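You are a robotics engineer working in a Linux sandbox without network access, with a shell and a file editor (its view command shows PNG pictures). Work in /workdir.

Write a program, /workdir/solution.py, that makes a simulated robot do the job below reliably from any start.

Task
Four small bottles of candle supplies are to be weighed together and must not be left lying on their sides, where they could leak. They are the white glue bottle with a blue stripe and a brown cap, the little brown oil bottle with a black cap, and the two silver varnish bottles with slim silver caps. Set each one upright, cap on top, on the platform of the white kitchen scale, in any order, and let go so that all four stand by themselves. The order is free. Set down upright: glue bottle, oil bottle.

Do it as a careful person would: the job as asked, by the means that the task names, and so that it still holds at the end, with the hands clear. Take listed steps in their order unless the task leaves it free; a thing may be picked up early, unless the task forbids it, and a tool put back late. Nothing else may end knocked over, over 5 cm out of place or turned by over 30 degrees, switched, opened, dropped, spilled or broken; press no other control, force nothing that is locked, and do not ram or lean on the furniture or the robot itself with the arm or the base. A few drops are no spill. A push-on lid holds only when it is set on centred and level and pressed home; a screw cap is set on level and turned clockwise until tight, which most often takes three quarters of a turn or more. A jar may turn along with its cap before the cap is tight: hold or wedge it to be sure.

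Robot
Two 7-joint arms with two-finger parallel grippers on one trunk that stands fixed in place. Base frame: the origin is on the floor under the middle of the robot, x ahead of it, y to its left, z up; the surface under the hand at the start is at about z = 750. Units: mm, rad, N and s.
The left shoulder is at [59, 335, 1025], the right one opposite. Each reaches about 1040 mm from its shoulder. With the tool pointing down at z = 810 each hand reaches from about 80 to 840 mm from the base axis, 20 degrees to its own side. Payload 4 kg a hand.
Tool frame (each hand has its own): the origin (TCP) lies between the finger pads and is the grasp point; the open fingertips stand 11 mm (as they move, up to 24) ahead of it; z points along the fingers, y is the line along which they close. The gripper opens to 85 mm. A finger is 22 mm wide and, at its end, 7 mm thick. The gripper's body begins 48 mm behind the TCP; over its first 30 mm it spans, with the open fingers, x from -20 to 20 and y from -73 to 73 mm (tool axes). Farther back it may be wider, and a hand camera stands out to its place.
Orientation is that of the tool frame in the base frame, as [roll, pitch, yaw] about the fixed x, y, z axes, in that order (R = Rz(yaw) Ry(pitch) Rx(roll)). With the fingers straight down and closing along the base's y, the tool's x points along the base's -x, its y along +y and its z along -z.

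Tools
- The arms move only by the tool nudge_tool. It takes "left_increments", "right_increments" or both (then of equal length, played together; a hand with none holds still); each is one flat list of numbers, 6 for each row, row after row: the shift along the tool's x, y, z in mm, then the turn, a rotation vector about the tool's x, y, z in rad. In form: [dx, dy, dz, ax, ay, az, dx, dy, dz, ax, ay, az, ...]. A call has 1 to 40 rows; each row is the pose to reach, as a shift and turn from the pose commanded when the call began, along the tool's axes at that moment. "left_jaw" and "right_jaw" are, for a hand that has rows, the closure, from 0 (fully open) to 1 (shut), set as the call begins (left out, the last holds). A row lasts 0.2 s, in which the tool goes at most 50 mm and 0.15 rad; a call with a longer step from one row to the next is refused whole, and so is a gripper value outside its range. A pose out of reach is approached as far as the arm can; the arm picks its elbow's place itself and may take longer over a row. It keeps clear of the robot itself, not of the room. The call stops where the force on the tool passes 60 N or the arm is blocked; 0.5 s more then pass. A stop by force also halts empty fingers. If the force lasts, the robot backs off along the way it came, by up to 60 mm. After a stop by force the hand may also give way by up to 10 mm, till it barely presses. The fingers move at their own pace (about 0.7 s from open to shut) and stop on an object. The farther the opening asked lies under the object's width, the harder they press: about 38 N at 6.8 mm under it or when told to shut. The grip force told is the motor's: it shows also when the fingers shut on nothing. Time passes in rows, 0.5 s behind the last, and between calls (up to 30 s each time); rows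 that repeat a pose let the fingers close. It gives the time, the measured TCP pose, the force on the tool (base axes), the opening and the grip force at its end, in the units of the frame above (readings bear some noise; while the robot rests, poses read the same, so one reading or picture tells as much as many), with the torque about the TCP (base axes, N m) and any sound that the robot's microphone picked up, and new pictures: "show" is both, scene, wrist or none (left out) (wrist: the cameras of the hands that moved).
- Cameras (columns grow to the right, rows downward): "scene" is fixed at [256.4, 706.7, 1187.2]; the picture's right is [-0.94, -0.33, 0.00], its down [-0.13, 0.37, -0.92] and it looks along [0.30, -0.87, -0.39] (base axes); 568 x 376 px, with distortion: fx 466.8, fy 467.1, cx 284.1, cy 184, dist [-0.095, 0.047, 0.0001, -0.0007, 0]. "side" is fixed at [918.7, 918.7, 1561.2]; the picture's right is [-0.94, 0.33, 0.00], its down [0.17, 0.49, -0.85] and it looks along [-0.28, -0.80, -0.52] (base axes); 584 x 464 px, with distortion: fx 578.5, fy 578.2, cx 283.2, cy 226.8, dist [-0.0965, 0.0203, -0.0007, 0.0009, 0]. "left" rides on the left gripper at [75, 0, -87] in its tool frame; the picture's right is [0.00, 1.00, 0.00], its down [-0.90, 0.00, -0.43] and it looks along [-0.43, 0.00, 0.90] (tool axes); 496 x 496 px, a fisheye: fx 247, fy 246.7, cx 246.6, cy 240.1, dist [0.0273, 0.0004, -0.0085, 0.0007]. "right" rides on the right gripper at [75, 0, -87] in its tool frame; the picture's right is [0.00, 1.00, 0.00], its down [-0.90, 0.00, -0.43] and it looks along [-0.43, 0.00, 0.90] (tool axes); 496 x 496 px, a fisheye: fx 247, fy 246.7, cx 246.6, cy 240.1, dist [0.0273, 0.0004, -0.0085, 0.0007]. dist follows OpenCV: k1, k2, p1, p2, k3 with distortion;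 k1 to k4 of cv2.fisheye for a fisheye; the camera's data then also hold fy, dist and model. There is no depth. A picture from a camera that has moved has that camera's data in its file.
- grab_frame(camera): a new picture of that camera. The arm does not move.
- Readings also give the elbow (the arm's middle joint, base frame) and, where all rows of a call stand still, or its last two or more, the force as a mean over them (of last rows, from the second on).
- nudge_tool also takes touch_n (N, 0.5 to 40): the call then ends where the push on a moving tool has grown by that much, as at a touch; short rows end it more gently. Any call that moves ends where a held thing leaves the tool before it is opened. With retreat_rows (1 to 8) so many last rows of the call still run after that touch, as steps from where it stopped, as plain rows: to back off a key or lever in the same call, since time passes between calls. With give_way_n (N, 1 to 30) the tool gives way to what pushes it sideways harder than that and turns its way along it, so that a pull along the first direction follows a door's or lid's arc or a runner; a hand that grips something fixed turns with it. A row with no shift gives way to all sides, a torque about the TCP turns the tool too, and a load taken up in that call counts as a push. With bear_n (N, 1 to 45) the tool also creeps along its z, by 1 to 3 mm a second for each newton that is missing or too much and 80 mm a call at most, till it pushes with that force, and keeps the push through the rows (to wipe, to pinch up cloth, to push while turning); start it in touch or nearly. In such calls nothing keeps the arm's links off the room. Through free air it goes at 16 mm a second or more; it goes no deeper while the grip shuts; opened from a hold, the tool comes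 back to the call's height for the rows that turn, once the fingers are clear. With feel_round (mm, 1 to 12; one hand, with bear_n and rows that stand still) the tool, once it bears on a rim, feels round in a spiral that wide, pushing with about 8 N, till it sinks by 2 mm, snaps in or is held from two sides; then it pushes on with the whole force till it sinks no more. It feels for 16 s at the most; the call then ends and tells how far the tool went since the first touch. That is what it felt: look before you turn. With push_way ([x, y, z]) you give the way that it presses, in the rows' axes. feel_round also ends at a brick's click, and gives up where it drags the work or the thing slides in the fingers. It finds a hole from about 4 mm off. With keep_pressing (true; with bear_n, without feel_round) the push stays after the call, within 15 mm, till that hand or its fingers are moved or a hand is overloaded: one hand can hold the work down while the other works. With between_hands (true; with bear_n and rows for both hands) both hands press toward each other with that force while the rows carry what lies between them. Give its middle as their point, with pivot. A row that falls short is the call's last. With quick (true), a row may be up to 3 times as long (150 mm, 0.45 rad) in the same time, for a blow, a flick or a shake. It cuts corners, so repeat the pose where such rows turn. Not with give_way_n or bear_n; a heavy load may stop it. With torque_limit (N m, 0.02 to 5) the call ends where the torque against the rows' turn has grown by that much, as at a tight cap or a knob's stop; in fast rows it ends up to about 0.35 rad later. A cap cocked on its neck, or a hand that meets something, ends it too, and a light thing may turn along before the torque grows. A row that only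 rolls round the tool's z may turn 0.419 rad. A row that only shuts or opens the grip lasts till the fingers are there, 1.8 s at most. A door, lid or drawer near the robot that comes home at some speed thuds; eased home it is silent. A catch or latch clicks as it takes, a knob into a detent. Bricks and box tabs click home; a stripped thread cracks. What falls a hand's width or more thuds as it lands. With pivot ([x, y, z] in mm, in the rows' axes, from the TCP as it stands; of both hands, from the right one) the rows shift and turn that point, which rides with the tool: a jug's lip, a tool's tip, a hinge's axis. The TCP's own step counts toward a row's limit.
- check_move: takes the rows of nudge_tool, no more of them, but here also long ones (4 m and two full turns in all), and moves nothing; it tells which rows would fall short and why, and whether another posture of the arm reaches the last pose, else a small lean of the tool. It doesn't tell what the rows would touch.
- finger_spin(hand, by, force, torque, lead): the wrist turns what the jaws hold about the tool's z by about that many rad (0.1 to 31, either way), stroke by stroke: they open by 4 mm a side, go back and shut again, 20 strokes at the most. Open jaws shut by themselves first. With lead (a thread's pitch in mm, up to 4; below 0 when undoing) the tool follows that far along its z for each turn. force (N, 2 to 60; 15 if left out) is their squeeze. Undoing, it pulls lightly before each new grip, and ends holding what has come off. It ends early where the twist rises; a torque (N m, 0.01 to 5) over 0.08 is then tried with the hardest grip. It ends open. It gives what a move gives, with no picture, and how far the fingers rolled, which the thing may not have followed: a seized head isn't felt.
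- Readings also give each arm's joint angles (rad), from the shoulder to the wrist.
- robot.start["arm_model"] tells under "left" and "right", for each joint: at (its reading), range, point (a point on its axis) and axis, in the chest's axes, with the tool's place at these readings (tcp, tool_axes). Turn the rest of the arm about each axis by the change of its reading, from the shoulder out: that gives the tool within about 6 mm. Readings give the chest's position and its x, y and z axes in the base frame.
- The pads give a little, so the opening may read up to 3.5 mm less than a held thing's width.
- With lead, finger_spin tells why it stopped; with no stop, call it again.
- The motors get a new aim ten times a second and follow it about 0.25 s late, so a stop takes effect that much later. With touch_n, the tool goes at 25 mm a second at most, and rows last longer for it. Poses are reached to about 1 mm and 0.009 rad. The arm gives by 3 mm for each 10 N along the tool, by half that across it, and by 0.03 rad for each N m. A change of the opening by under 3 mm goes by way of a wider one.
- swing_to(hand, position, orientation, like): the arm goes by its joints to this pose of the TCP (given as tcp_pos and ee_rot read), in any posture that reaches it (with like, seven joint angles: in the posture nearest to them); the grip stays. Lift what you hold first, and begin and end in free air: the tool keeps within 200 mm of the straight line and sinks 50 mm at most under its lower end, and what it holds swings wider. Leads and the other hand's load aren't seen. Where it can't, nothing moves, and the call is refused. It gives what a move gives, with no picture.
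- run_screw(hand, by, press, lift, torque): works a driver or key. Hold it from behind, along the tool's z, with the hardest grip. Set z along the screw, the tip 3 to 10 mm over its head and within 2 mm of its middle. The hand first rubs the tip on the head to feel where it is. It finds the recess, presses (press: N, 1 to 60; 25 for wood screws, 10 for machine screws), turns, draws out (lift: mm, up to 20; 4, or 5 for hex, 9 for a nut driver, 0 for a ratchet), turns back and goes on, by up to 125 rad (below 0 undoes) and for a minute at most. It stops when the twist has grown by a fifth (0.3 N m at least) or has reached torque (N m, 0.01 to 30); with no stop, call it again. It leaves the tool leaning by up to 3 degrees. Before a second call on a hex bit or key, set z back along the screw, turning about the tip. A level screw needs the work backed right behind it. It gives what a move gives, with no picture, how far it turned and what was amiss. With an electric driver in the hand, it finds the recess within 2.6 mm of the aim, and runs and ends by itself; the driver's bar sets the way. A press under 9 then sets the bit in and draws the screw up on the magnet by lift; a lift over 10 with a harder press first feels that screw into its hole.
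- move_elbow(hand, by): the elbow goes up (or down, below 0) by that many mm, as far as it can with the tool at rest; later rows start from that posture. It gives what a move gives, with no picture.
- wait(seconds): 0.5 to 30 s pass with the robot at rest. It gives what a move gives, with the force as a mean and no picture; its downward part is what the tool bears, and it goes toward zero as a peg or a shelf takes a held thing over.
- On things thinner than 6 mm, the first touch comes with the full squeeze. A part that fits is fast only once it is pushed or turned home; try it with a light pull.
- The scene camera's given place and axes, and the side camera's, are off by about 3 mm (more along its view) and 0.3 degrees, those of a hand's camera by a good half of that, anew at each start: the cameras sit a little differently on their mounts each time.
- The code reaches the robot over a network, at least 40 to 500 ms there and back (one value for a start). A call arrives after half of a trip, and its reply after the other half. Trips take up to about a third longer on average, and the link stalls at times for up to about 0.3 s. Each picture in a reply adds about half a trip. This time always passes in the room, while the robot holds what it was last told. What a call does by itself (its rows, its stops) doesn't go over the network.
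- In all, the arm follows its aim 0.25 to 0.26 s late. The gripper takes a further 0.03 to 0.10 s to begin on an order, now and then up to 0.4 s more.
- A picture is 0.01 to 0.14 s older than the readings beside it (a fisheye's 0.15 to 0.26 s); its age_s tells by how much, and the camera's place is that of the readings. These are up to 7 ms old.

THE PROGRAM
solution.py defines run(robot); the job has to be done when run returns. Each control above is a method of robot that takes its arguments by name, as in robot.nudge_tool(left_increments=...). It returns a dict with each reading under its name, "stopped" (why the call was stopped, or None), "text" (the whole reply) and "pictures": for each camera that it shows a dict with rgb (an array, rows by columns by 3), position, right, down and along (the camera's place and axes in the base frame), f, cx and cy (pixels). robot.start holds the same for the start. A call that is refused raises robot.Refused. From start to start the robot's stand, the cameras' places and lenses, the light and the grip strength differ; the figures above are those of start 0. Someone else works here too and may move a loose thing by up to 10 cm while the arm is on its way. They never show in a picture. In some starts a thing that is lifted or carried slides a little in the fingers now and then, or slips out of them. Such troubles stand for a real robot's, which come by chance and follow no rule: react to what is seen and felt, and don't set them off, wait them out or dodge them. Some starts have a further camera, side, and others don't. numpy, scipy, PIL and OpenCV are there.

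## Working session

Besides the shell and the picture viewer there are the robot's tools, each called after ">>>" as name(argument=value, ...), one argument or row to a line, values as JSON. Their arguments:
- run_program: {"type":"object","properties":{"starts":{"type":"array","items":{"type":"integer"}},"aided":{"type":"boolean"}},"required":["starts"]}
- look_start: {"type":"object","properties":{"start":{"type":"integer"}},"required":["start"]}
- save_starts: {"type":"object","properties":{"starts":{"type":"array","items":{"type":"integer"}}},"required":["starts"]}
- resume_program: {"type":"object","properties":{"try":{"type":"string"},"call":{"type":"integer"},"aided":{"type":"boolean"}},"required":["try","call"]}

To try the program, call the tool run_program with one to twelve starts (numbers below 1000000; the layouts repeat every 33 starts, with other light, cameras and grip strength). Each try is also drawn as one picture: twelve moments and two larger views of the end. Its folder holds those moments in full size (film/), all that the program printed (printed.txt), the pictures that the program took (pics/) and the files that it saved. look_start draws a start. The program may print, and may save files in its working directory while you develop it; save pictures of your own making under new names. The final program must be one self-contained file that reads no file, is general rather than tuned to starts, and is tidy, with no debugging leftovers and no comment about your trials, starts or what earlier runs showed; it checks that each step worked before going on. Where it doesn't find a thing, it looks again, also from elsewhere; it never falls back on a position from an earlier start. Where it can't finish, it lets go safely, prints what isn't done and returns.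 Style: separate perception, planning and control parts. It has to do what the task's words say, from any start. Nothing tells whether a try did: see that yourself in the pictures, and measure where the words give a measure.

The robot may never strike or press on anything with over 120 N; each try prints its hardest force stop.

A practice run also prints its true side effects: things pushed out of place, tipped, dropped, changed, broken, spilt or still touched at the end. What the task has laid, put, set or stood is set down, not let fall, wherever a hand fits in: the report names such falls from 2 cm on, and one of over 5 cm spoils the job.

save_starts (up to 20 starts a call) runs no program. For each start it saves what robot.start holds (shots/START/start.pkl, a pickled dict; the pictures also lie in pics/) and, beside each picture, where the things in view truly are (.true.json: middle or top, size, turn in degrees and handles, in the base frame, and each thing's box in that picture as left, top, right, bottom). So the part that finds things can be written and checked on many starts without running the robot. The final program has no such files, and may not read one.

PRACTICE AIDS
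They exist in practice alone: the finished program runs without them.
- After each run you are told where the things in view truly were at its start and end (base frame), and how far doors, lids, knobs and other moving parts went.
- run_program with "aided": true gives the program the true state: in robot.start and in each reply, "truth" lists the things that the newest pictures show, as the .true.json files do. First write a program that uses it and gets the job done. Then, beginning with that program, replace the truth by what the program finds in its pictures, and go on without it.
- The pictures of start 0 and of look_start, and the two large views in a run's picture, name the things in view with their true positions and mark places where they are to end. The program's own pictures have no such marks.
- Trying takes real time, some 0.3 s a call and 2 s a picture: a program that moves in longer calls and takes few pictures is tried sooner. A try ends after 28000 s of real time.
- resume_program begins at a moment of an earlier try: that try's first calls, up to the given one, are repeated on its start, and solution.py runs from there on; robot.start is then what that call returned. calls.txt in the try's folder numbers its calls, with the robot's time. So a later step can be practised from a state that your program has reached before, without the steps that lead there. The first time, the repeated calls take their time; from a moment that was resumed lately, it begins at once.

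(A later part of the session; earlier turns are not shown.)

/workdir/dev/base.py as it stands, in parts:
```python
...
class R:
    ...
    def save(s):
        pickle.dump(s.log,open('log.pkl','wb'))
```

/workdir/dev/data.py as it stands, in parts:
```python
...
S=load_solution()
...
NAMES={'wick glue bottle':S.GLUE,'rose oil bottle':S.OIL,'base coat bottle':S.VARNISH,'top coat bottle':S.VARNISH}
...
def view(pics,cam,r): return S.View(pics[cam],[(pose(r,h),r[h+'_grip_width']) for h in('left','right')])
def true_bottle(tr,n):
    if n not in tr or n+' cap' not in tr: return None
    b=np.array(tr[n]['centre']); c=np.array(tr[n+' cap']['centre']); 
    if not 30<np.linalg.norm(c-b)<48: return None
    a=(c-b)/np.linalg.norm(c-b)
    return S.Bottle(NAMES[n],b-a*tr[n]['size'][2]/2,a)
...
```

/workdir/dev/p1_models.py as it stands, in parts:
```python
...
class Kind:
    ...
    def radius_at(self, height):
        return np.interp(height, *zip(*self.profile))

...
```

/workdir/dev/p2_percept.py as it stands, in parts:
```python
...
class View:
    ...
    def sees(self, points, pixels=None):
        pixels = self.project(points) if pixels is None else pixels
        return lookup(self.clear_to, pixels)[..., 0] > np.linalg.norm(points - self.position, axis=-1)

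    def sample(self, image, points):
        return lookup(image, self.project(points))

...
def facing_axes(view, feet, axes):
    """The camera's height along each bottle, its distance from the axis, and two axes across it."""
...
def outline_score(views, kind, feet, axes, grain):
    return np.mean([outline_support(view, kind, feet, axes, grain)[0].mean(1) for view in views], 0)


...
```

View /tmp/a.png

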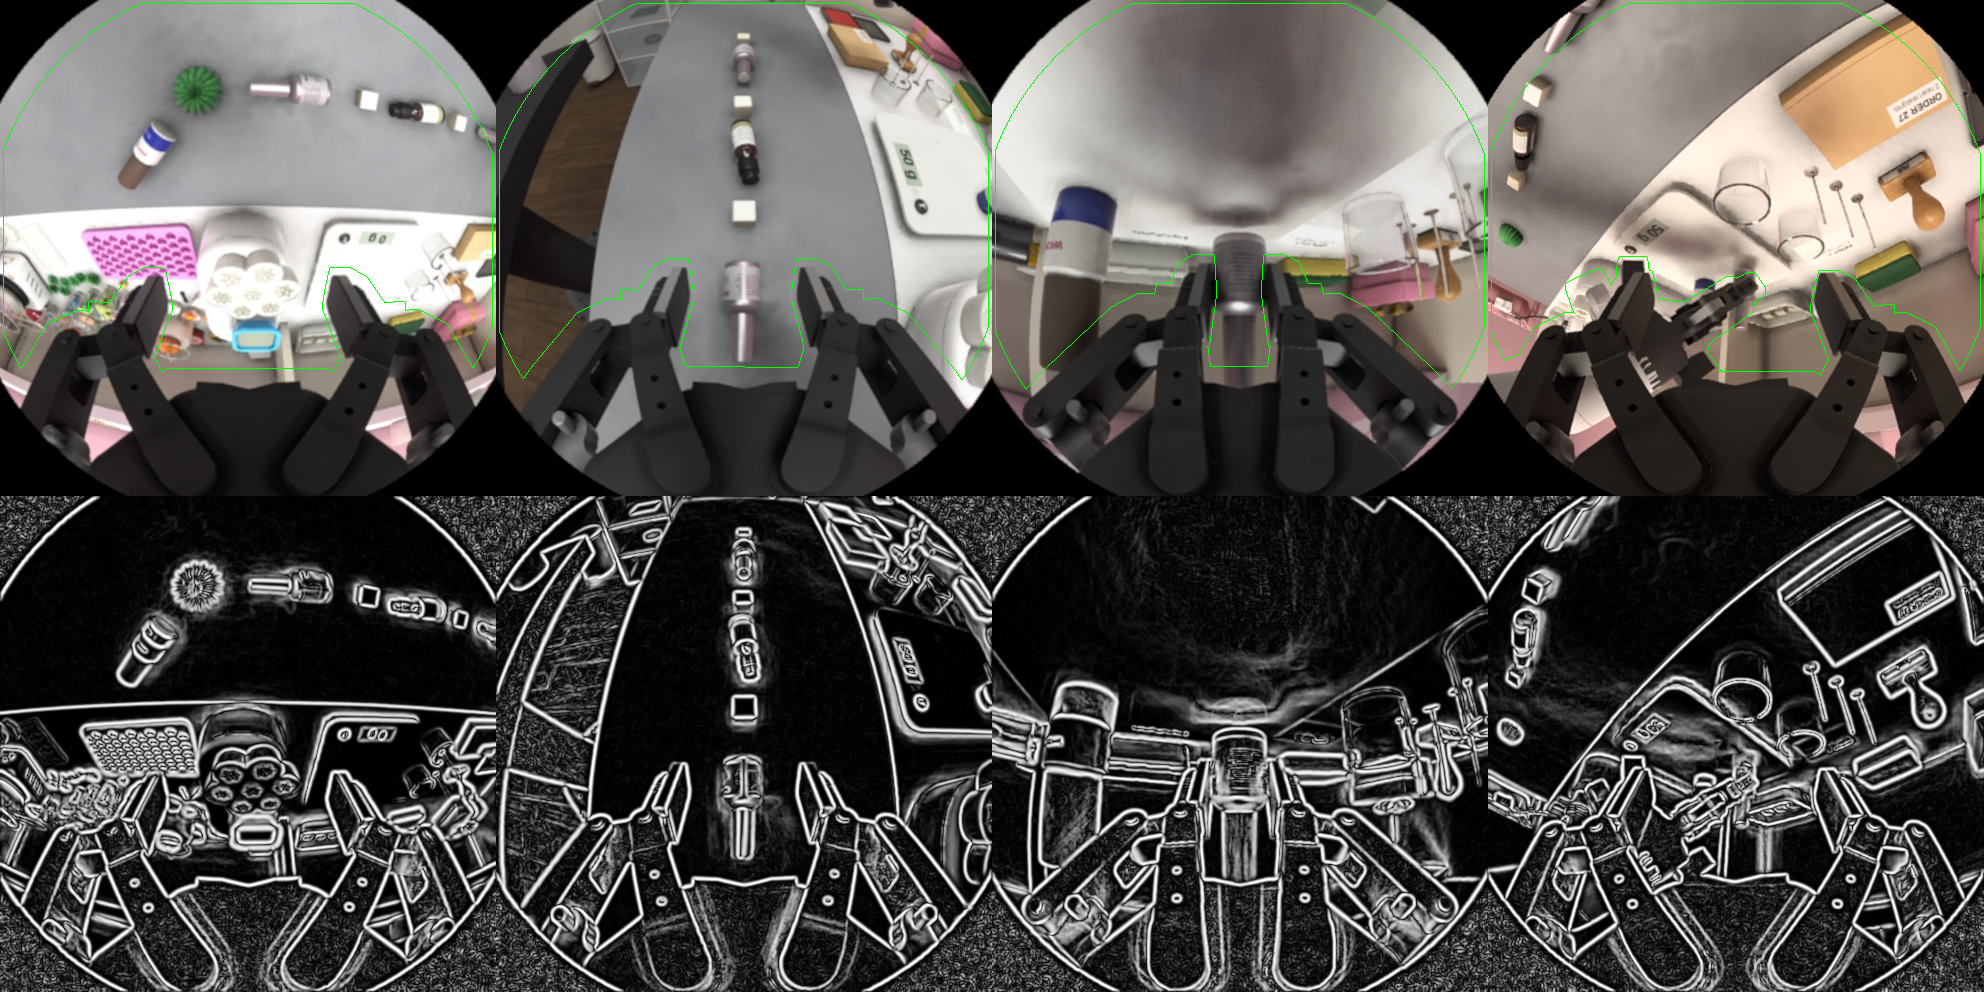

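```bash
cd /workdir; ls; ls dev runs; cat dev/p1_models.py; cat dev/p2_percept.py; cat dev/data.py
```

```text
dev
pics
runs
shots
solution.py
start0
summ.py
dev:
an1.py
base.py
cam.py
data.py
e1.py
e2.py
e3.py
elib.py
p1_models.py
p2_percept.py
summ.py
t1.py

runs:
003_start0
004_start1
005_start2
005_start3
005_start4
005_start5
005_start6
005_start7
006_start10
006_start11
006_start12
006_start13
006_start14
006_start15
006_start8
006_start9
"""Stand four small bottles upright on the platform of a kitchen scale.

A lying bottle is gripped with the hand leaning over its cap, so that a quarter turn about the
fingers' closing line stands it up with the hand leaning the other way. The free hand's camera
watches from the side while the bottle is set down.

Parts: models (sizes of things), perception, planning, control and the task.
Units: mm, rad, N. Places are in the robot's base frame unless a name says otherwise.
"""
from dataclasses import dataclass, replace
from itertools import product

import cv2
import numpy as np
from scipy.spatial.transform import Rotation

# ======================================================================================
# Models
# ======================================================================================

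UP = np.array([0.0, 0.0, 1.0])
DEG = np.pi / 180
TABLE_Z = 750.0
SIDE = {"right": -1, "left": 1}
OTHER = {"right": "left", "left": "right"}


def unit(v):
    return v / (np.linalg.norm(v, axis=-1, keepdims=True) + 1e-12)


def level(angle):
    """The level unit vector(s) at this angle from the base's x."""
    angle = np.asarray(angle, float)
    return np.stack([np.cos(angle), np.sin(angle), np.zeros_like(angle)], -1)


def wrapped(angle, around=0.0):
    return (angle - around + np.pi) % (2 * np.pi) - np.pi + around


@dataclass(frozen=True)
class Kind:
    """A sort of bottle, as a body of revolution; heights are measured from its foot."""
    name: str
    count: int
    profile: tuple      # (height, radius) along the outline
    walls: tuple        # (from, to): stretches of the outline that show as clean edges
    rings: tuple        # (height, radius, facing): -1 foot's rim, 1 top's rim, 0 painted line
    bands: tuple        # (from, to): lower body, upper body and cap, for their colours
    body_top: float
    grip_height: float  # middle of the pads' contact

    def radius_at(self, height):
        return np.interp(height, *zip(*self.profile))

    @property
    def radius(self):
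        return max(r for _, r in self.profile)

    @property
    def length(self):
        return self.profile[-1][0]


GLUE = Kind("glue bottle", 1,
            ((0, 15.5), (2, 16.4), (40, 16.4), (43, 14.8), (83, 14.4), (85, 13)),
            ((3, 39), (46, 81)), ((0, 15.5, -1), (18, 16.4, 0), (43, 15.2, 0), (84.5, 13.8, 1)),
            ((4, 15), (22, 38), (49, 79)), 43, 32)
OIL = Kind("oil bottle", 1,
           ((0, 10.5), (2, 11.7), (38, 11.7), (46, 7), (49.5, 7), (50, 10.1), (64, 10.1), (64.5, 8.3), (73, 8.2)),
           ((3, 37), (39, 45), (52, 62), (66, 71)), ((0, 10.8, -1), (35, 11.7, 0), (73, 8, 1)),
           ((13, 32), (37, 45), (52, 71)), 38, 27)
VARNISH = Kind("varnish bottle", 2,
               ((0, 13), (4, 15.3), (32, 15.3), (37, 13.4), (41, 9), (78, 8.3), (79, 7.8)),
               ((5, 31), (33.5, 40), (44, 76)), ((0.5, 13.8, -1), (79, 8, 1)),
               ((6, 16), (18, 29), (46, 75)), 35, 26)
KINDS = (GLUE, OIL, VARNISH)


@dataclass
class Bottle:
    kind: Kind
    foot: np.ndarray
    axis: np.ndarray    # unit vector from foot to cap
    score: float = 0.0

    def at(self, height):
        return self.foot + height * self.axis

    @property
    def middle(self):
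        return self.at(self.kind.length / 2)

    @property
    def tilt(self):
        return np.arccos(np.clip(self.axis[2], -1, 1))

    @property
    def standing(self):
        return self.tilt < 30 * DEG

    def surface(self):
        """Points all over the bottle's surface."""
        heights = np.linspace(0, self.kind.length, 12)
        across = unit(np.cross(self.axis, UP if abs(self.axis[2]) < 0.9 else level(0)))
        turn = np.linspace(0, 2 * np.pi, 12, endpoint=False)[:, None]
        ring = np.cos(turn) * across + np.sin(turn) * np.cross(self.axis, across)
        return (self.at(heights[:, None, None]) + self.kind.radius_at(heights)[:, None, None] * ring).reshape(-1, 3)


@dataclass
class Scale:
    """The scale, by the middle of its platform; its own x points from the display to the back."""
    centre: np.ndarray
    yaw: float
    THICKNESS = 18.0
    BODY = ((-130, 85), (-82, 82))
    PLATFORM = ((-70, 70), (-73, 73))
    DISPLAY = ((-117, -93), (-29.5, 29.5))
    BUTTON = (-104.5, -54.5)
    BUTTON_RADIUS = 9.0

    def point(self, x, y, z=0.0):
        return self.centre + x * level(self.yaw) + y * level(self.yaw + np.pi / 2) + z * UP

    def beyond(self, points, box):
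        """How far points lie outside a rectangle of the scale's face (below 0 inside it)."""
        offset = points - self.centre
        x, y = offset @ level(self.yaw), offset @ level(self.yaw + np.pi / 2)
        (x0, x1), (y0, y1) = box
        return np.maximum(np.maximum(x0 - x, x - x1), np.maximum(y0 - y, y - y1))

    def carries(self, bottle):
        """Whether the bottle stands with its whole foot on the platform."""
        return bottle.standing and self.beyond(bottle.foot, self.PLATFORM) < -bottle.kind.radius


@dataclass(frozen=True)
class Pose:
    """A tool pose: from fingers down with the camera toward -x, it is rolled, pitched and yawed.

    A pitch above 0 puts the camera under the hand. The yaw counts whole turns, as the wrist does.
    """
    at: np.ndarray
    yaw: float
    pitch: float
    roll: float = 0.0

    @property
    def axes(self):
        turn = Rotation.from_euler("ZYX", [self.yaw, -self.pitch, self.roll])
        return turn.as_matrix() * [-1, 1, -1]

    @staticmethod
    def from_axes(at, axes, near_yaw):
        yaw, pitch, roll = Rotation.from_matrix(axes * [-1, 1, -1]).as_euler("ZYX")
        return Pose(np.array(at, float), wrapped(yaw, near_yaw), -pitch, roll)

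    def shifted(self, by):
        return replace(self, at=self.at + by)

    def toward(self, other, share):
        mine, its = (np.array([*p.at, p.yaw, p.pitch, p.roll]) for p in (self, other))
        mixed = mine + share * (its - mine)
        return Pose(mixed[:3], *mixed[3:])

    def gap(self, other):
        """Distance and angle to another pose."""
        turn = np.linalg.norm([other.yaw - self.yaw, other.pitch - self.pitch, other.roll - self.roll])
        return np.linalg.norm(other.at - self.at), turn

    def place(self, points):
        return self.at + points @ self.axes.T

    def carry(self, held):
        """The bottle in the base frame, given in the tool's frame."""
        return replace(held, foot=self.place(held.foot), axis=self.axes @ held.axis)

    def take(self, bottle):
        """The bottle in the tool's frame."""
        return replace(bottle, foot=(bottle.foot - self.at) @ self.axes, axis=bottle.axis @ self.axes)


FULL_OPENING = 85.0
PAD_HALF_WIDTH = 11.0
CAMERA_IN_TOOL = np.array([75.0, 0.0, -87.0])


def fingertip(opening):
    """How far the fingertips stand ahead of the TCP; they swing on 57 mm links."""
    return min(24.0, np.sqrt(57.0 ** 2 - (opening / 2 - 5) ** 2) - 32.0)


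def hand_parts(opening):
    """The hand as a list of eight-cornered blocks in the tool's frame."""
    def block(near, far):
        return np.array([(x, y, z) for xs, ys, z in (near, far) for x in xs for y in ys], float)

    half, tip = opening / 2, fingertip(opening)
    pad, link = (-PAD_HALF_WIDTH, PAD_HALF_WIDTH), (-14, 14)
    finger = [block((pad, (half, half + 7), tip), (pad, (half, half + 13), tip - 8)),
              block((pad, (half, half + 13), tip - 8), (pad, (half, half + 14), tip - 38)),
              block((link, (half + 2, half + 24), tip - 38), (link, (half + 4, half + 33), tip - 48)),
              block(((-19.5, 19.5), (half + 1, half + 15), tip - 38), ((-19.5, 19.5), (4, 20), -88)),
              block((link, (half + 14, half + 33), tip - 48), (link, (50, 70), -88))]
    body = [block(((-15, 15), (-22, 22), -48), ((-20, 20), (-42, 42), -85)),
            block(((-20, 20), (-42, 42), -85), ((-37, 37), (-37, 37), -105)),
            block(((-37, 37), (-37, 37), -105), ((-42, 42), (-42, 42), -200)),
            block(((-42, 42), (-42, 42), -200), ((-45, 45), (-45, 45), -340)),
            block(((-54, -30), (-18, 18), -85), ((-54, -30), (-18, 18), -120)),
            block(((35, 80), (-48, 48), -140), ((35, 80), (-48, 48), -170))]
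    camera = np.array([(x, y, z) for x, z in ((62, -95), (88, -84), (70, -116), (98, -105)) for y in (-15, 15)], float)
    return finger + [part * [1, -1, 1] for part in finger] + body + [camera]


def block_points(corners, steps):
    """A lattice of points through an eight-cornered block."""
    t = np.linspace(0, 1, steps)
    mix = np.stack([1 - t, t], -1)
    return np.einsum("ia,jb,kc,abcd->ijkd", mix, mix, mix, corners.reshape(2, 2, 2, 3)).reshape(-1, 3)


def hand_points(opening):
    return np.vstack([block_points(part, 4) for part in hand_parts(opening)])


# ======================================================================================
# Perception
# ======================================================================================

FINE, COARSE = 0, 1


def lookup(image, pixels):
    """Bilinear samples of an image at pixel places of any shape; zero outside it."""
    flat = pixels.reshape(-1, 2).astype(np.float32)
    padded = np.pad(flat, ((0, -len(flat) % 1024), (0, 0))).reshape(-1, 1024, 2)
    values = cv2.remap(image, padded, None, cv2.INTER_LINEAR)
    return values.reshape(padded.shape[0] * 1024, -1)[:len(flat)].reshape(*pixels.shape[:-1], -1)


def blurred(image, sigma):
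    return cv2.GaussianBlur(image, (0, 0), sigma)


class View:
    """A picture from a hand's fisheye camera, prepared for comparing models with it."""

    def __init__(self, picture, hands):
        """hands: the (pose, opening) of every hand that may be in the picture."""
        self.picture = picture
        self.position = np.asarray(picture["position"], float)
        self.axes = np.array([picture["right"], picture["down"], picture["along"]], float)
        rgb = picture["rgb"].astype(np.float32)
        red, green, blue = cv2.split(np.log(blurred(rgb, 0.7) + 12))
        # brightness, redness and blueness: logarithms, so exposure and colour cast only add to them
        self.colour = cv2.merge([(red + green + blue) / 3, red - green, blue - (red + green) / 2])
        self.strength, self.edges = self._edge_fields()
        self.clear_to = self._hidden_from(hands)

    def _edge_fields(self):
        """Edge strength, and fine and coarse fields of edge direction (as doubled angles)."""
        colour = self.colour.copy()
        colour[..., 1:] = 2.5 * blurred(colour[..., 1:], 0.8)
        dx, dy = (cv2.Sobel(colour, cv2.CV_32F, *order, scale=1 / 8) for order in ((1, 0), (0, 1)))
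        xx, yy, xy = (dx * dx).sum(-1), (dy * dy).sum(-1), (dx * dy).sum(-1)
        energy = xx + yy
        field = cv2.merge([xx - yy, 2 * xy]) / (0.6 * energy + 0.4 * blurred(energy, 2.5) + 0.03 ** 2)[..., None]
        return np.sqrt(energy), (blurred(field, 0.6), 1.3 * blurred(field, 2.2))

    def _hidden_from(self, hands):
        """For each pixel, the distance from which on a hand hides what is there."""
        rows, columns = self.strength.shape
        v, u = np.mgrid[:rows, :columns]
        off_centre = np.hypot(u - self.picture["cx"], v - self.picture["cy"])
        clear_to = np.where(off_centre < 1.07 * self.picture["f"], 1e4, 0).astype(np.float32)
        for pose, opening in hands:
            for part in hand_parts(opening):
                points = pose.place(block_points(part, 3))
                offset = points - self.position
                ahead = unit(offset) @ self.axes[2] > 0.25
                distance = np.linalg.norm(offset.mean(0))
                if ahead.sum() >= 3 and distance > 30:
                    mask = np.zeros((rows, columns), np.uint8)
                    cv2.fillConvexPoly(mask, cv2.convexHull(self.project(points[ahead]).round().astype(np.int32)), 1)
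                    clear_to[mask > 0] = np.minimum(clear_to[mask > 0], distance - 5)
        return cv2.erode(clear_to, np.ones((7, 7), np.uint8), borderValue=0)

    def project(self, points):
        local = ((points - self.position) @ self.axes.T).astype(np.float32)
        x, y, z = local[..., 0], local[..., 1], local[..., 2]
        off_axis = np.hypot(x, y) + 1e-6
        angle = np.arctan2(off_axis, z)
        k, square = [float(c) for c in self.picture["dist"]], angle * angle
        spread = angle * (1 + square * (k[0] + square * (k[1] + square * (k[2] + square * k[3])))) / off_axis
        p = self.picture
        return np.stack([p["f"] * x * spread + p["cx"], p["fy"] * y * spread + p["cy"]], -1)

    def sees(self, points, pixels=None):
        pixels = self.project(points) if pixels is None else pixels
        return lookup(self.clear_to, pixels)[..., 0] > np.linalg.norm(points - self.position, axis=-1)

    def sample(self, image, points):
        return lookup(image, self.project(points))

    def edge_support(self, points, tangents, grain):
        """How well the picture shows edges at these points along these tangents, and which it sees."""
        pixels = self.project(points)
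        step = self.project(points + tangents) - pixels
        du, dv = step[..., 0], step[..., 1]
        field = lookup(self.edges[grain], pixels)
        support = (field[..., 0] * (dv * dv - du * du) - field[..., 1] * 2 * du * dv) / (du * du + dv * dv + 1e-6)
        seen = self.sees(points, pixels)
        return support * seen, seen


def facing_axes(view, feet, axes):
    """The camera's height along each bottle, its distance from the axis, and two axes across it."""
    to_camera = view.position - feet
    along = (to_camera * axes).sum(-1, keepdims=True)
    across = to_camera - along * axes
    near = unit(across)
    return along, np.linalg.norm(across, axis=-1, keepdims=True), near, np.cross(axes, near)


def outline_support(view, kind, feet, axes, grain):
    """Edge support at points round the outline of a bottle, for many poses of it at once."""
    along, distance, near, aside = facing_axes(view, feet, axes)
    spacing = 4.0 if grain == FINE else 8.0
    heights = np.concatenate([np.linspace(a, b, max(2, round((b - a) / spacing))) for a, b in kind.walls])
    radii = kind.radius_at(heights)
    slopes = kind.radius_at(heights + 0.5) - kind.radius_at(heights - 0.5)
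    grazing = np.arccos(np.clip((radii + slopes * (along - heights)) / distance, -0.95, 0.95))
    # columns: height, radius, angle round the axis, and the tangent's axial, radial and circling parts
    groups = [(heights, radii, side * grazing, 1.0, slopes, 0.0) for side in (-1, 1)]
    arc = np.linspace(-0.9, 0.9, 5 if grain == FINE else 3)
    for height, radius, facing in kind.rings:
        groups.append((height, radius, arc + np.pi * (facing * (along - height) > 0), 0.0, 0.0, 1.0))
    height, radius, angle, axial, radial, circling = (
        np.concatenate(column, 1)[..., None] for column in zip(*(np.broadcast_arrays(*group) for group in groups)))
    cos, sin, axes = np.cos(angle), np.sin(angle), axes[:, None]
    outward = cos * near[:, None] + sin * aside[:, None]
    onward = cos * aside[:, None] - sin * near[:, None]
    points = feet[:, None] + height * axes + radius * outward
    return view.edge_support(points, axial * axes + radial * outward + circling * onward, grain)


def outline_score(views, kind, feet, axes, grain):
    return np.mean([outline_support(view, kind, feet, axes, grain)[0].mean(1) for view in views], 0)


def climb(score, start, spread, count=300, rounds=7):
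    """Maximise score(guesses, grain) by sampling ever closer round the best guesses so far."""
    random = np.random.default_rng(0)
    best, spread = np.atleast_2d(np.asarray(start, float)), np.asarray(spread, float)
    for turn in range(rounds):
        parents = best[random.integers(len(best), size=count)]
        guesses = np.vstack([best, parents + random.normal(size=parents.shape) * spread * 0.6 ** turn])
        scores = score(guesses, COARSE if turn < 2 else FINE)
        order = np.argsort(-scores)[:max(2, 16 - 3 * turn)]
        best = guesses[order]
    return best[0], float(scores[order[0]])
import pickle,glob,sys,numpy as np
sys.path.insert(0,'/workdir/dev')
import types
def load_solution():
    m=types.ModuleType('sol'); sys.modules['sol']=m
    src=''.join(open(f).read() for f in sorted(glob.glob('/workdir/dev/p[0-9]_*.py')))
    open('/tmp/sol_src.py','w').write(src)
    exec(compile(src,'/tmp/sol_src.py','exec'),m.__dict__); return m
S=load_solution()
from scipy.spatial.transform import Rotation as Rot
NAMES={'wick glue bottle':S.GLUE,'rose oil bottle':S.OIL,'base coat bottle':S.VARNISH,'top coat bottle':S.VARNISH}
def pose(r,h): return S.Pose.from_axes(r[h+'_tcp_pos'],Rot.from_euler('xyz',r[h+'_ee_rot']).as_matrix(),0)
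def view(pics,cam,r): return S.View(pics[cam],[(pose(r,h),r[h+'_grip_width']) for h in('left','right')])
def true_bottle(tr,n):
    if n not in tr or n+' cap' not in tr: return None
    b=np.array(tr[n]['centre']); c=np.array(tr[n+' cap']['centre']); 
    if not 30<np.linalg.norm(c-b)<48: return None
    a=(c-b)/np.linalg.norm(c-b)
    return S.Bottle(NAMES[n],b-a*tr[n]['size'][2]/2,a)
def start_data(s):
    from summ import truth
    st=pickle.load(open(f'/workdir/shots/{s}/start.pkl','rb'))
    return st,{t['name']:t for t in truth(s)}
```

```bash
cd /workdir; cat dev/elib.py; cat dev/e3.py; cat dev/t1.py; cat summ.py
```

```text
import numpy as np, cv2, pickle
from scipy.spatial.transform import Rotation as Rot
UP=np.array([0,0,1.])
def pose_of(r, hand):
    return np.array(r[hand+'_tcp_pos'],float), Rot.from_euler('xyz', r[hand+'_ee_rot']).as_matrix()
def frame(z, x):
    z=np.array(z,float); z/=np.linalg.norm(z); x=np.array(x,float); x-=z*(x@z); x/=np.linalg.norm(x)
    return np.column_stack([x,np.cross(z,x),z])
class R:
    def __init__(s, robot):
        s.robot=robot; s.last=robot.start; s.log=[]; s.truth={}; s.note(robot.start)
        s.log.append(('start',robot.start['pictures'],{k:v for k,v in robot.start.items() if k!='pictures'},dict(s.truth)))
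    def note(s,r):
        for t in r.get('truth',[]):
            n=t['name']
            if 'cube' in n or 'wick'==n[-4:] or 'glass' in n: continue
            old=s.truth.get(n); s.truth[n]=t
            if old and ('bottle' in n or 'pan' in n or 'cactus' in n) and 'cap' not in n:
                a=np.array(old.get('centre',old.get('top'))); b=np.array(t.get('centre',t.get('top')))
                if np.linalg.norm(a-b)>2 and n!=getattr(s,'held',None): print('   MOVED',n,a,b,old['yaw'],t['yaw'],t.get('tilt'))
    def move(s, hand, p, Rm, tag, step=30, rstep=0.12, hold=0, **kw):
        p0,R0=pose_of(s.last,hand)
        d=R0.T@(np.array(p)-p0); w=Rot.from_matrix(R0.T@Rm).as_rotvec()
        n=int(min(36,max(1,np.ceil(np.linalg.norm(d)/step),np.ceil(np.linalg.norm(w)/rstep))))
        rows=[]
        for i in list(range(1,n+1))+[n]*hold: rows+=list(d*i/n)+list(w*i/n)
        s.last=s.robot.nudge_tool(**{hand+'_increments':[float(x) for x in rows]},**kw)
        p1,R1=pose_of(s.last,hand); L=s.last
        print(tag,'t',L['time'],'err',np.round(p1-p,1),np.round(Rot.from_matrix(R1.T@Rm).magnitude(),3),str(L['stopped'])[:60],np.round(L[hand+'_joint angles'],1),'elb',int(L[hand+'_elbow'][2]),'w',L[hand+'_grip_width'],L[hand+'_finger_force'],L[hand+'_contact_force'],[l for l in L['text'].split('\n') if not l.startswith(('left','right','time','chest','stopped'))])
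        s.note(L)
        s.log.append((tag,L.get('pictures'),{k:v for k,v in L.items() if k!='pictures'},dict(s.truth)))
        return s.last
    def snap(s,cams,tag):
        pics={}
        for c in cams:
            r=s.robot.grab_frame(camera=c); pics.update(r['pictures']); s.note(r)
        s.log.append((tag,pics,{k:v for k,v in s.last.items() if k!='pictures'},dict(s.truth)))
    def bottle(s,n):
        b=s.truth[n]; c=s.truth.get(n+' cap')
        if c is None: return None
        a=np.array(c['centre'])-np.array(b['centre']); a/=np.linalg.norm(a)
        return np.array(b['centre'])-a*b['size'][2]/2,a,b['size'][0]/2
    def inhand(s,n):
        f,a,r=s.bottle(n); p,Rm=pose_of(s.last,'right')
        fl=Rm.T@(f-p); al=Rm.T@a
        print('      inhand',np.round(fl,1),np.round(np.degrees(np.arctan2(-al[2],-al[0])),1),np.round(np.degrees(al[1]),1),'tilt',s.truth[n]['tilt'])
        return fl,al
def lean(yaw,th):
    yaw=np.radians(yaw); th=np.radians(th)
    return frame(np.cos(th)*np.array([np.cos(yaw),np.sin(yaw),0])-np.sin(th)*UP,-UP)
def run(robot):
    r=R(robot); H='right'
    rng=np.random.default_rng(int(robot.start['left_tcp_pos'][2]*10))
    r.move('left',[620,230,960],lean(0,75),'lookL')
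    r.move(H,[620,-170,960],lean(0,75),'lookR',right_jaw=0)
    r.snap(['left','right'],'survey')
    pan=np.array(r.truth['kitchen scale pan']['top'])
    W=lean(-70,55); cam=pan+[-88,244,125]
    r.move('left',cam-W@[75,0,-87],W,'watch')
    r.snap(['left'],'watch0')
    slots=[(25,-42,15),(25,42,20),(-35,-42,10),(-35,42,15)]
    for n,slot in zip(['wick glue bottle','base coat bottle','rose oil bottle','top coat bottle'],slots):
        print('==',n); th=np.radians(rng.uniform(33,40) if 'glue' in n else rng.uniform(38,50))
        def grasp():
            f,a,rad=r.bottle(n); a=a*[1,1,0]; a/=np.linalg.norm(a)
            Rm=frame(-np.cos(th)*UP-np.sin(th)*a,UP)
            p=f+a*(42 if 'glue' in n else 38); p[2]=750+28
            return p,Rm
        for k in range(3):
            p,Rm=grasp()
            r.move(H,p+UP*70,Rm,'hover '+n,right_jaw=0.3); r.snap([H],'hoverS '+n)
            if np.linalg.norm(grasp()[0]-p)<4: break
        r.move(H,p,Rm,'down '+n,step=8,touch_n=6)
        r.held=n
        r.move(H,p,Rm,'close '+n,right_jaw=1,hold=3); r.inhand(n)
        r.move(H,p+UP*30,Rm,'lift '+n,step=15); fl,al=r.inhand(n)
        def lost():
            if r.last[H+'_grip_width']>10: return False
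            print('   DROP',r.bottle(n)); r.move(H,pose_of(r.last,H)[0]+UP*60,pose_of(r.last,H)[1],'up'); r.snap(['left','right'],'lost '+n)
            print('   DROP',r.bottle(n)); r.held=None; return True
        if lost(): continue
        Rp=lean(slot[2],np.degrees(th))
        mid=np.array([pan[0]-200,pan[1]+slot[1]-40,768+15+42])
        r.move(H,mid,Rp,'turn '+n); r.snap(['left','right'],'turnS '+n); fl,al=r.inhand(n)
        if lost(): continue
        goal=pan+[slot[0],slot[1],0]-Rp@fl
        r.move(H,goal+UP*12,Rp,'over '+n); r.snap(['left','right'],'overS '+n); fl,al=r.inhand(n)
        if lost(): continue
        r.move(H,goal-UP*8,Rp,'set '+n,step=2,touch_n=3); r.snap(['left','right'],'setS '+n); r.inhand(n)
        p,_=pose_of(r.last,H)
        r.move(H,p,Rp,'open '+n,right_jaw=0.35,hold=3); r.held=None
        r.move(H,p-Rp[:,2]*80,Rp,'back '+n,step=15); r.snap(['left','right'],'backS '+n)
        print('      foot',r.bottle(n)[0]-pan,r.truth[n]['tilt'])
        r.move(H,mid+UP*50,Rp,'out '+n)
    r.snap(['left','right'],'final')
    pickle.dump(r.log,open('log.pkl','wb'))
    print('END'+' '*3000)
from data import *
import cv2
from PIL import Image
L=pickle.load(open('/workdir/runs/006_start14/log.pkl','rb'))
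ims=[]
for tag,cam in [('survey','right'),('hoverS base coat bottle','right'),('overS base coat bottle','right'),('overS base coat bottle','left')]:
    for t,pics,r,tr in L:
        if t==tag: break
    v=view(pics,cam,r); im=pics[cam]['rgb'].copy()
    cs,_=cv2.findContours((v.clear_to>1000).astype(np.uint8),cv2.RETR_LIST,cv2.CHAIN_APPROX_NONE); cv2.drawContours(im,cs,-1,(0,255,0),1)
    e=np.clip(np.linalg.norm(v.edges[0],axis=-1)*200,0,255).astype(np.uint8)
    ims.append(np.vstack([im,np.dstack([e]*3)]))
Image.fromarray(np.hstack(ims)).save('/tmp/a.png')
import json,glob,pickle,sys
def truth(s):
    T={}
    for f in glob.glob(f'shots/{s}/pics/*.true.json'):
        for t in json.load(open(f))['things']:
            key=(t['name'],tuple(t.get('centre',t.get('top'))))
            T[key]=t
    return list(T.values())
if __name__=='__main__':
  for s in range(int(sys.argv[1]),int(sys.argv[2])):
    st=pickle.load(open(f'shots/{s}/start.pkl','rb'))
    print('==',s,list(st['pictures']),st['left_tcp_pos'],st['right_tcp_pos'],st['chest position'], st['left_ee_rot'])
    for t in sorted(truth(s),key=lambda t:t['name']):
        if ('bottle' in t['name']) or 'scale' in t['name'] or len(sys.argv)>3:
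            print('   ',t['name'],t.get('centre',t.get('top')),t.get('size'),t.get('yaw'),t.get('tilt'))
```

View /workdir/start0/pics/000_scene.png

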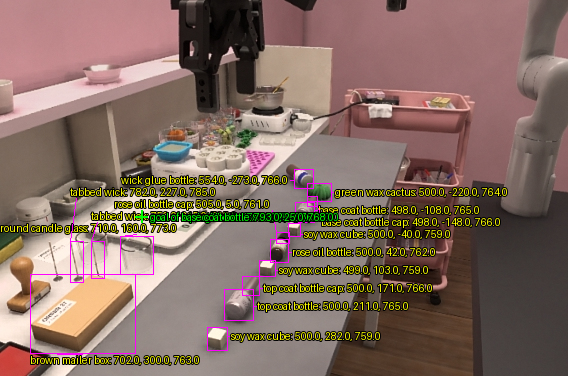

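```bash
cd /workdir/dev; cat > t2.py <<'E'
from data import *
from PIL import Image
ims=[]
for run in (8,11,14):
    L=pickle.load(open(f'/workdir/runs/006_start{run}/log.pkl','rb'))
    for t,pics,r,tr in L:
        if t=='survey': ims.append(np.vstack([pics['left']['rgb'],pics['right']['rgb']]))
Image.fromarray(np.hstack(ims)).save('/tmp/a.png')
E
python t2.py; cd ..; python summ.py 0 1 all
```

```text
== 0 ['scene', 'right', 'left', 'side'] [474.5, 264.5, 1083.5] [352.3, -132.4, 1164.7] [-0.2, 0.1, 1024.8] [3.141, 0.0, -3.141]
    base coat bottle [498.0, -108.0, 765.0] [31.0, 31.0, 41.0] -14.0 88
    base coat bottle cap [498.0, -148.0, 766.0] [18.0, 18.0, 38.0] -14.0 88
    brown mailer box [702.0, 300.0, 763.0] [125.0, 76.0, 26.0] -88.0 0
    green wax cactus [500.0, -220.0, 764.0] [52.0, 52.0, 28.0] -90.0 0
    kitchen scale pan [793.0, 25.0, 768.0] [146.0, 140.0] -90.0 None
    rose oil bottle [500.0, 42.0, 762.0] [24.0, 24.0, 50.0] 11.0 92
    rose oil bottle cap [505.0, 5.0, 761.0] [21.0, 21.0, 23.0] 11.0 92
    round candle glass [710.0, 160.0, 773.0] [52.0, 52.0, 45.0] -90.0 0
    soy wax cube [500.0, 282.0, 759.0] [20.0, 20.0, 18.0] -90.0 0
    soy wax cube [499.0, 103.0, 759.0] [20.0, 20.0, 18.0] -86.0 0
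    soy wax cube [500.0, -40.0, 759.0] [20.0, 20.0, 18.0] -90.0 0
    tabbed wick [750.0, 215.0, 785.0] [15.0, 15.0, 70.0] -90.0 0
    tabbed wick [782.0, 227.0, 785.0] [15.0, 15.0, 70.0] -90.0 0
    top coat bottle [500.0, 211.0, 765.0] [31.0, 31.0, 41.0] -90.0 88
    top coat bottle cap [500.0, 171.0, 766.0] [18.0, 18.0, 38.0] -90.0 88
    wick glue bottle [554.0, -273.0, 766.0] [33.0, 33.0, 43.0] -135.0 90
```

View /tmp/a.png

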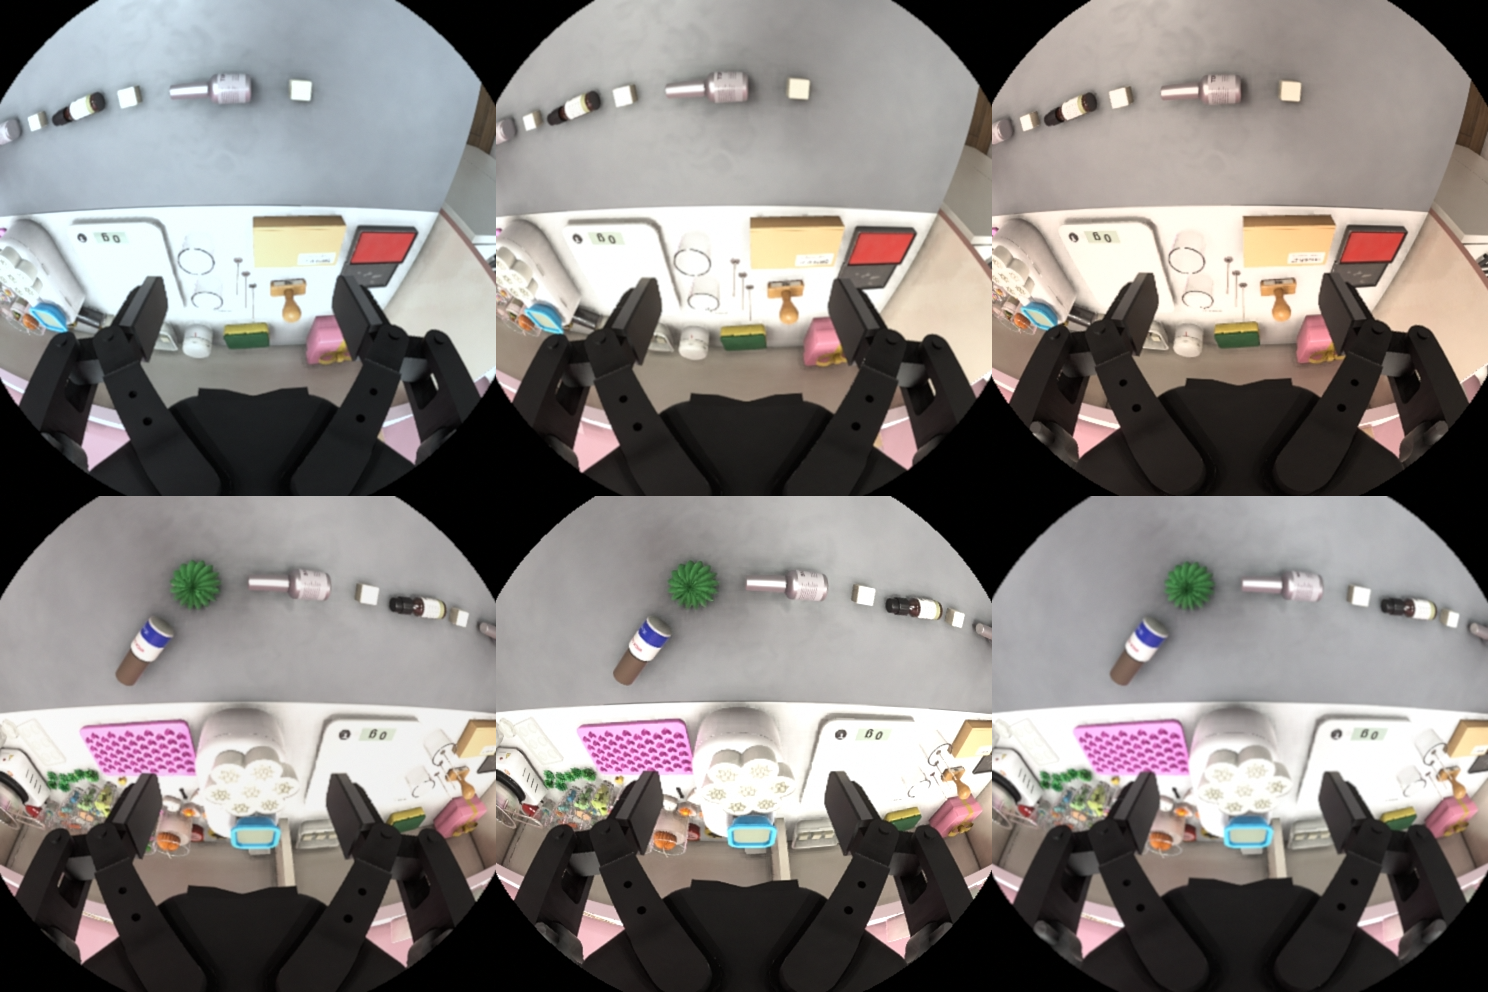

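```bash
cd /workdir/dev; cat > t3.py <<'E'
from data import *
import glob,cv2
np.set_printoptions(precision=2,suppress=True,linewidth=200)
def band_colours(view,kind,feet,axes):
    _,_,near,aside=S.facing_axes(view,feet,axes)
    heights=np.array([np.linspace(a,b,4) for a,b in kind.bands])[None,:,:,None,None]
    turn=np.linspace(-0.8,0.8,5)[None,None,None,:,None]
    e=lambda v:v[:,None,None,None]
    pts=e(feet)+heights*e(axes)+kind.radius_at(heights)*(np.cos(turn)*e(near)+np.sin(turn)*e(aside))
    c=view.sample(view.colour,pts); seen=view.sees(pts)
    return np.median(c.reshape(len(feet),3,-1,3),2),seen.mean((2,3))
out={}
for f in sorted(glob.glob('/workdir/runs/00[456]*/log.pkl')):
    L=pickle.load(open(f,'rb'))
    for t,pics,r,tr in L:
        if not pics: continue
        ph=t.split()[0]
        if ph not in('survey','look','hoverS','hover','final','backS'): continue
        for cam in pics:
            if cam not in('left','right'): continue
            v=view(pics,cam,r)
            ref=np.median(v.colour[v.clear_to>1000],0)
            for n in NAMES:
                b=true_bottle(tr,n)
                if b is None or np.linalg.norm(b.middle-v.position)>420: continue
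                c,seen=band_colours(v,b.kind,b.foot[None],b.axis[None])
                if seen.min()<0.9: continue
                sc=S.outline_score([v],b.kind,b.foot[None],b.axis[None],0)[0]
                out.setdefault((b.kind.name,b.standing),[]).append([*(c[0]-ref).T.ravel(),sc,ref[0]])
for k,a in out.items():
    a=np.array(a); print(k,len(a)); print(np.percentile(a,[0,5,50,95,100],0))
E
time python t3.py
```

```text
('glue bottle', np.False_) 27
[[-0.68  0.14 -0.83 -0.11 -0.02  0.17  0.5  -0.06 -0.22  0.19  4.91]
 [-0.63  0.18 -0.81 -0.11 -0.01  0.17  0.58 -0.06 -0.22  0.27  4.96]
 [-0.42  0.34 -0.62 -0.07  0.01  0.18  0.71 -0.04 -0.19  0.7   5.11]
 [-0.31  0.44 -0.45 -0.01  0.06  0.19  0.82  0.01 -0.18  0.86  5.25]
 [-0.28  0.49 -0.45 -0.01  0.07  0.19  0.84  0.01 -0.18  0.93  5.28]]
('oil bottle', np.False_) 78
[[-0.16 -1.41 -1.23 -0.02  0.02  0.01 -0.07 -0.2  -0.05 -0.03  4.9 ]
 [ 0.15 -1.28 -1.17 -0.02  0.06  0.01 -0.05 -0.13 -0.04  0.27  4.94]
 [ 0.34 -0.83 -1.03  0.    0.16  0.04 -0.02 -0.1  -0.02  0.59  5.09]
 [ 0.42 -0.2  -0.81  0.02  0.22  0.09 -0.   -0.05  0.    0.84  5.26]
 [ 0.44  0.02 -0.66  0.06  0.27  0.11  0.01 -0.04  0.01  0.91  5.38]]
('varnish bottle', np.False_) 94
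[[-0.    0.05 -0.27 -0.02 -0.02 -0.02 -0.02 -0.02 -0.04 -0.08  4.85]
 [ 0.05  0.06 -0.25  0.01 -0.01 -0.01 -0.02 -0.02 -0.03 -0.    4.91]
 [ 0.2   0.18 -0.15  0.03  0.03  0.05 -0.   -0.   -0.01  0.5   5.06]
 [ 0.25  0.25  0.19  0.04  0.05  0.07  0.01  0.01  0.02  0.63  5.24]
 [ 0.29  0.27  0.26  0.05  0.05  0.08  0.02  0.01  0.02  0.7   5.38]]
('glue bottle', np.True_) 50
[[-0.85 -1.   -0.91 -0.07 -0.01  0.1  -0.03 -0.05 -0.17  0.07  4.97]
 [-0.83 -0.93 -0.89 -0.06 -0.01  0.1  -0.02 -0.05 -0.17  0.3   5.05]
 [-0.68  0.02 -0.82 -0.01  0.02  0.11  0.31 -0.03 -0.15  0.58  5.15]
 [-0.13  0.1  -0.76  0.04  0.05  0.12  0.48 -0.   -0.13  0.78  5.27]
 [ 0.01  0.19 -0.65  0.04  0.09  0.13  0.49 -0.   -0.13  0.94  5.3 ]]
('varnish bottle', np.True_) 76
[[-0.57 -0.45 -0.41  0.    0.01  0.02 -0.04 -0.04 -0.04  0.07  4.97]
 [-0.52 -0.36 -0.33  0.01  0.01  0.03 -0.04 -0.03 -0.04  0.15  5.04]
 [-0.23 -0.12 -0.17  0.02  0.02  0.04 -0.01 -0.01 -0.01  0.57  5.14]
 [ 0.03 -0.   -0.07  0.03  0.04  0.06  0.01  0.01  0.    0.81  5.25]
 [ 0.1   0.04 -0.06  0.04  0.04  0.06  0.02  0.02  0.01  0.85  5.3 ]]
('oil bottle', np.True_) 21
[[-0.22 -1.13 -1.2  -0.01  0.14  0.02 -0.06 -0.14 -0.04  0.16  4.97]
 [-0.21 -1.12 -1.19 -0.01  0.14  0.02 -0.06 -0.13 -0.04  0.37  5.01]
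 [-0.1  -1.04 -1.14  0.    0.17  0.02 -0.03 -0.12 -0.02  0.72  5.13]
 [ 0.06 -0.95 -1.08  0.02  0.19  0.04 -0.02 -0.1  -0.    0.88  5.19]
 [ 0.06 -0.92 -1.07  0.03  0.2   0.04 -0.01 -0.08 -0.    0.9   5.19]]
real	0m9.158s
user	0m8.785s
sys	0m0.455s
```

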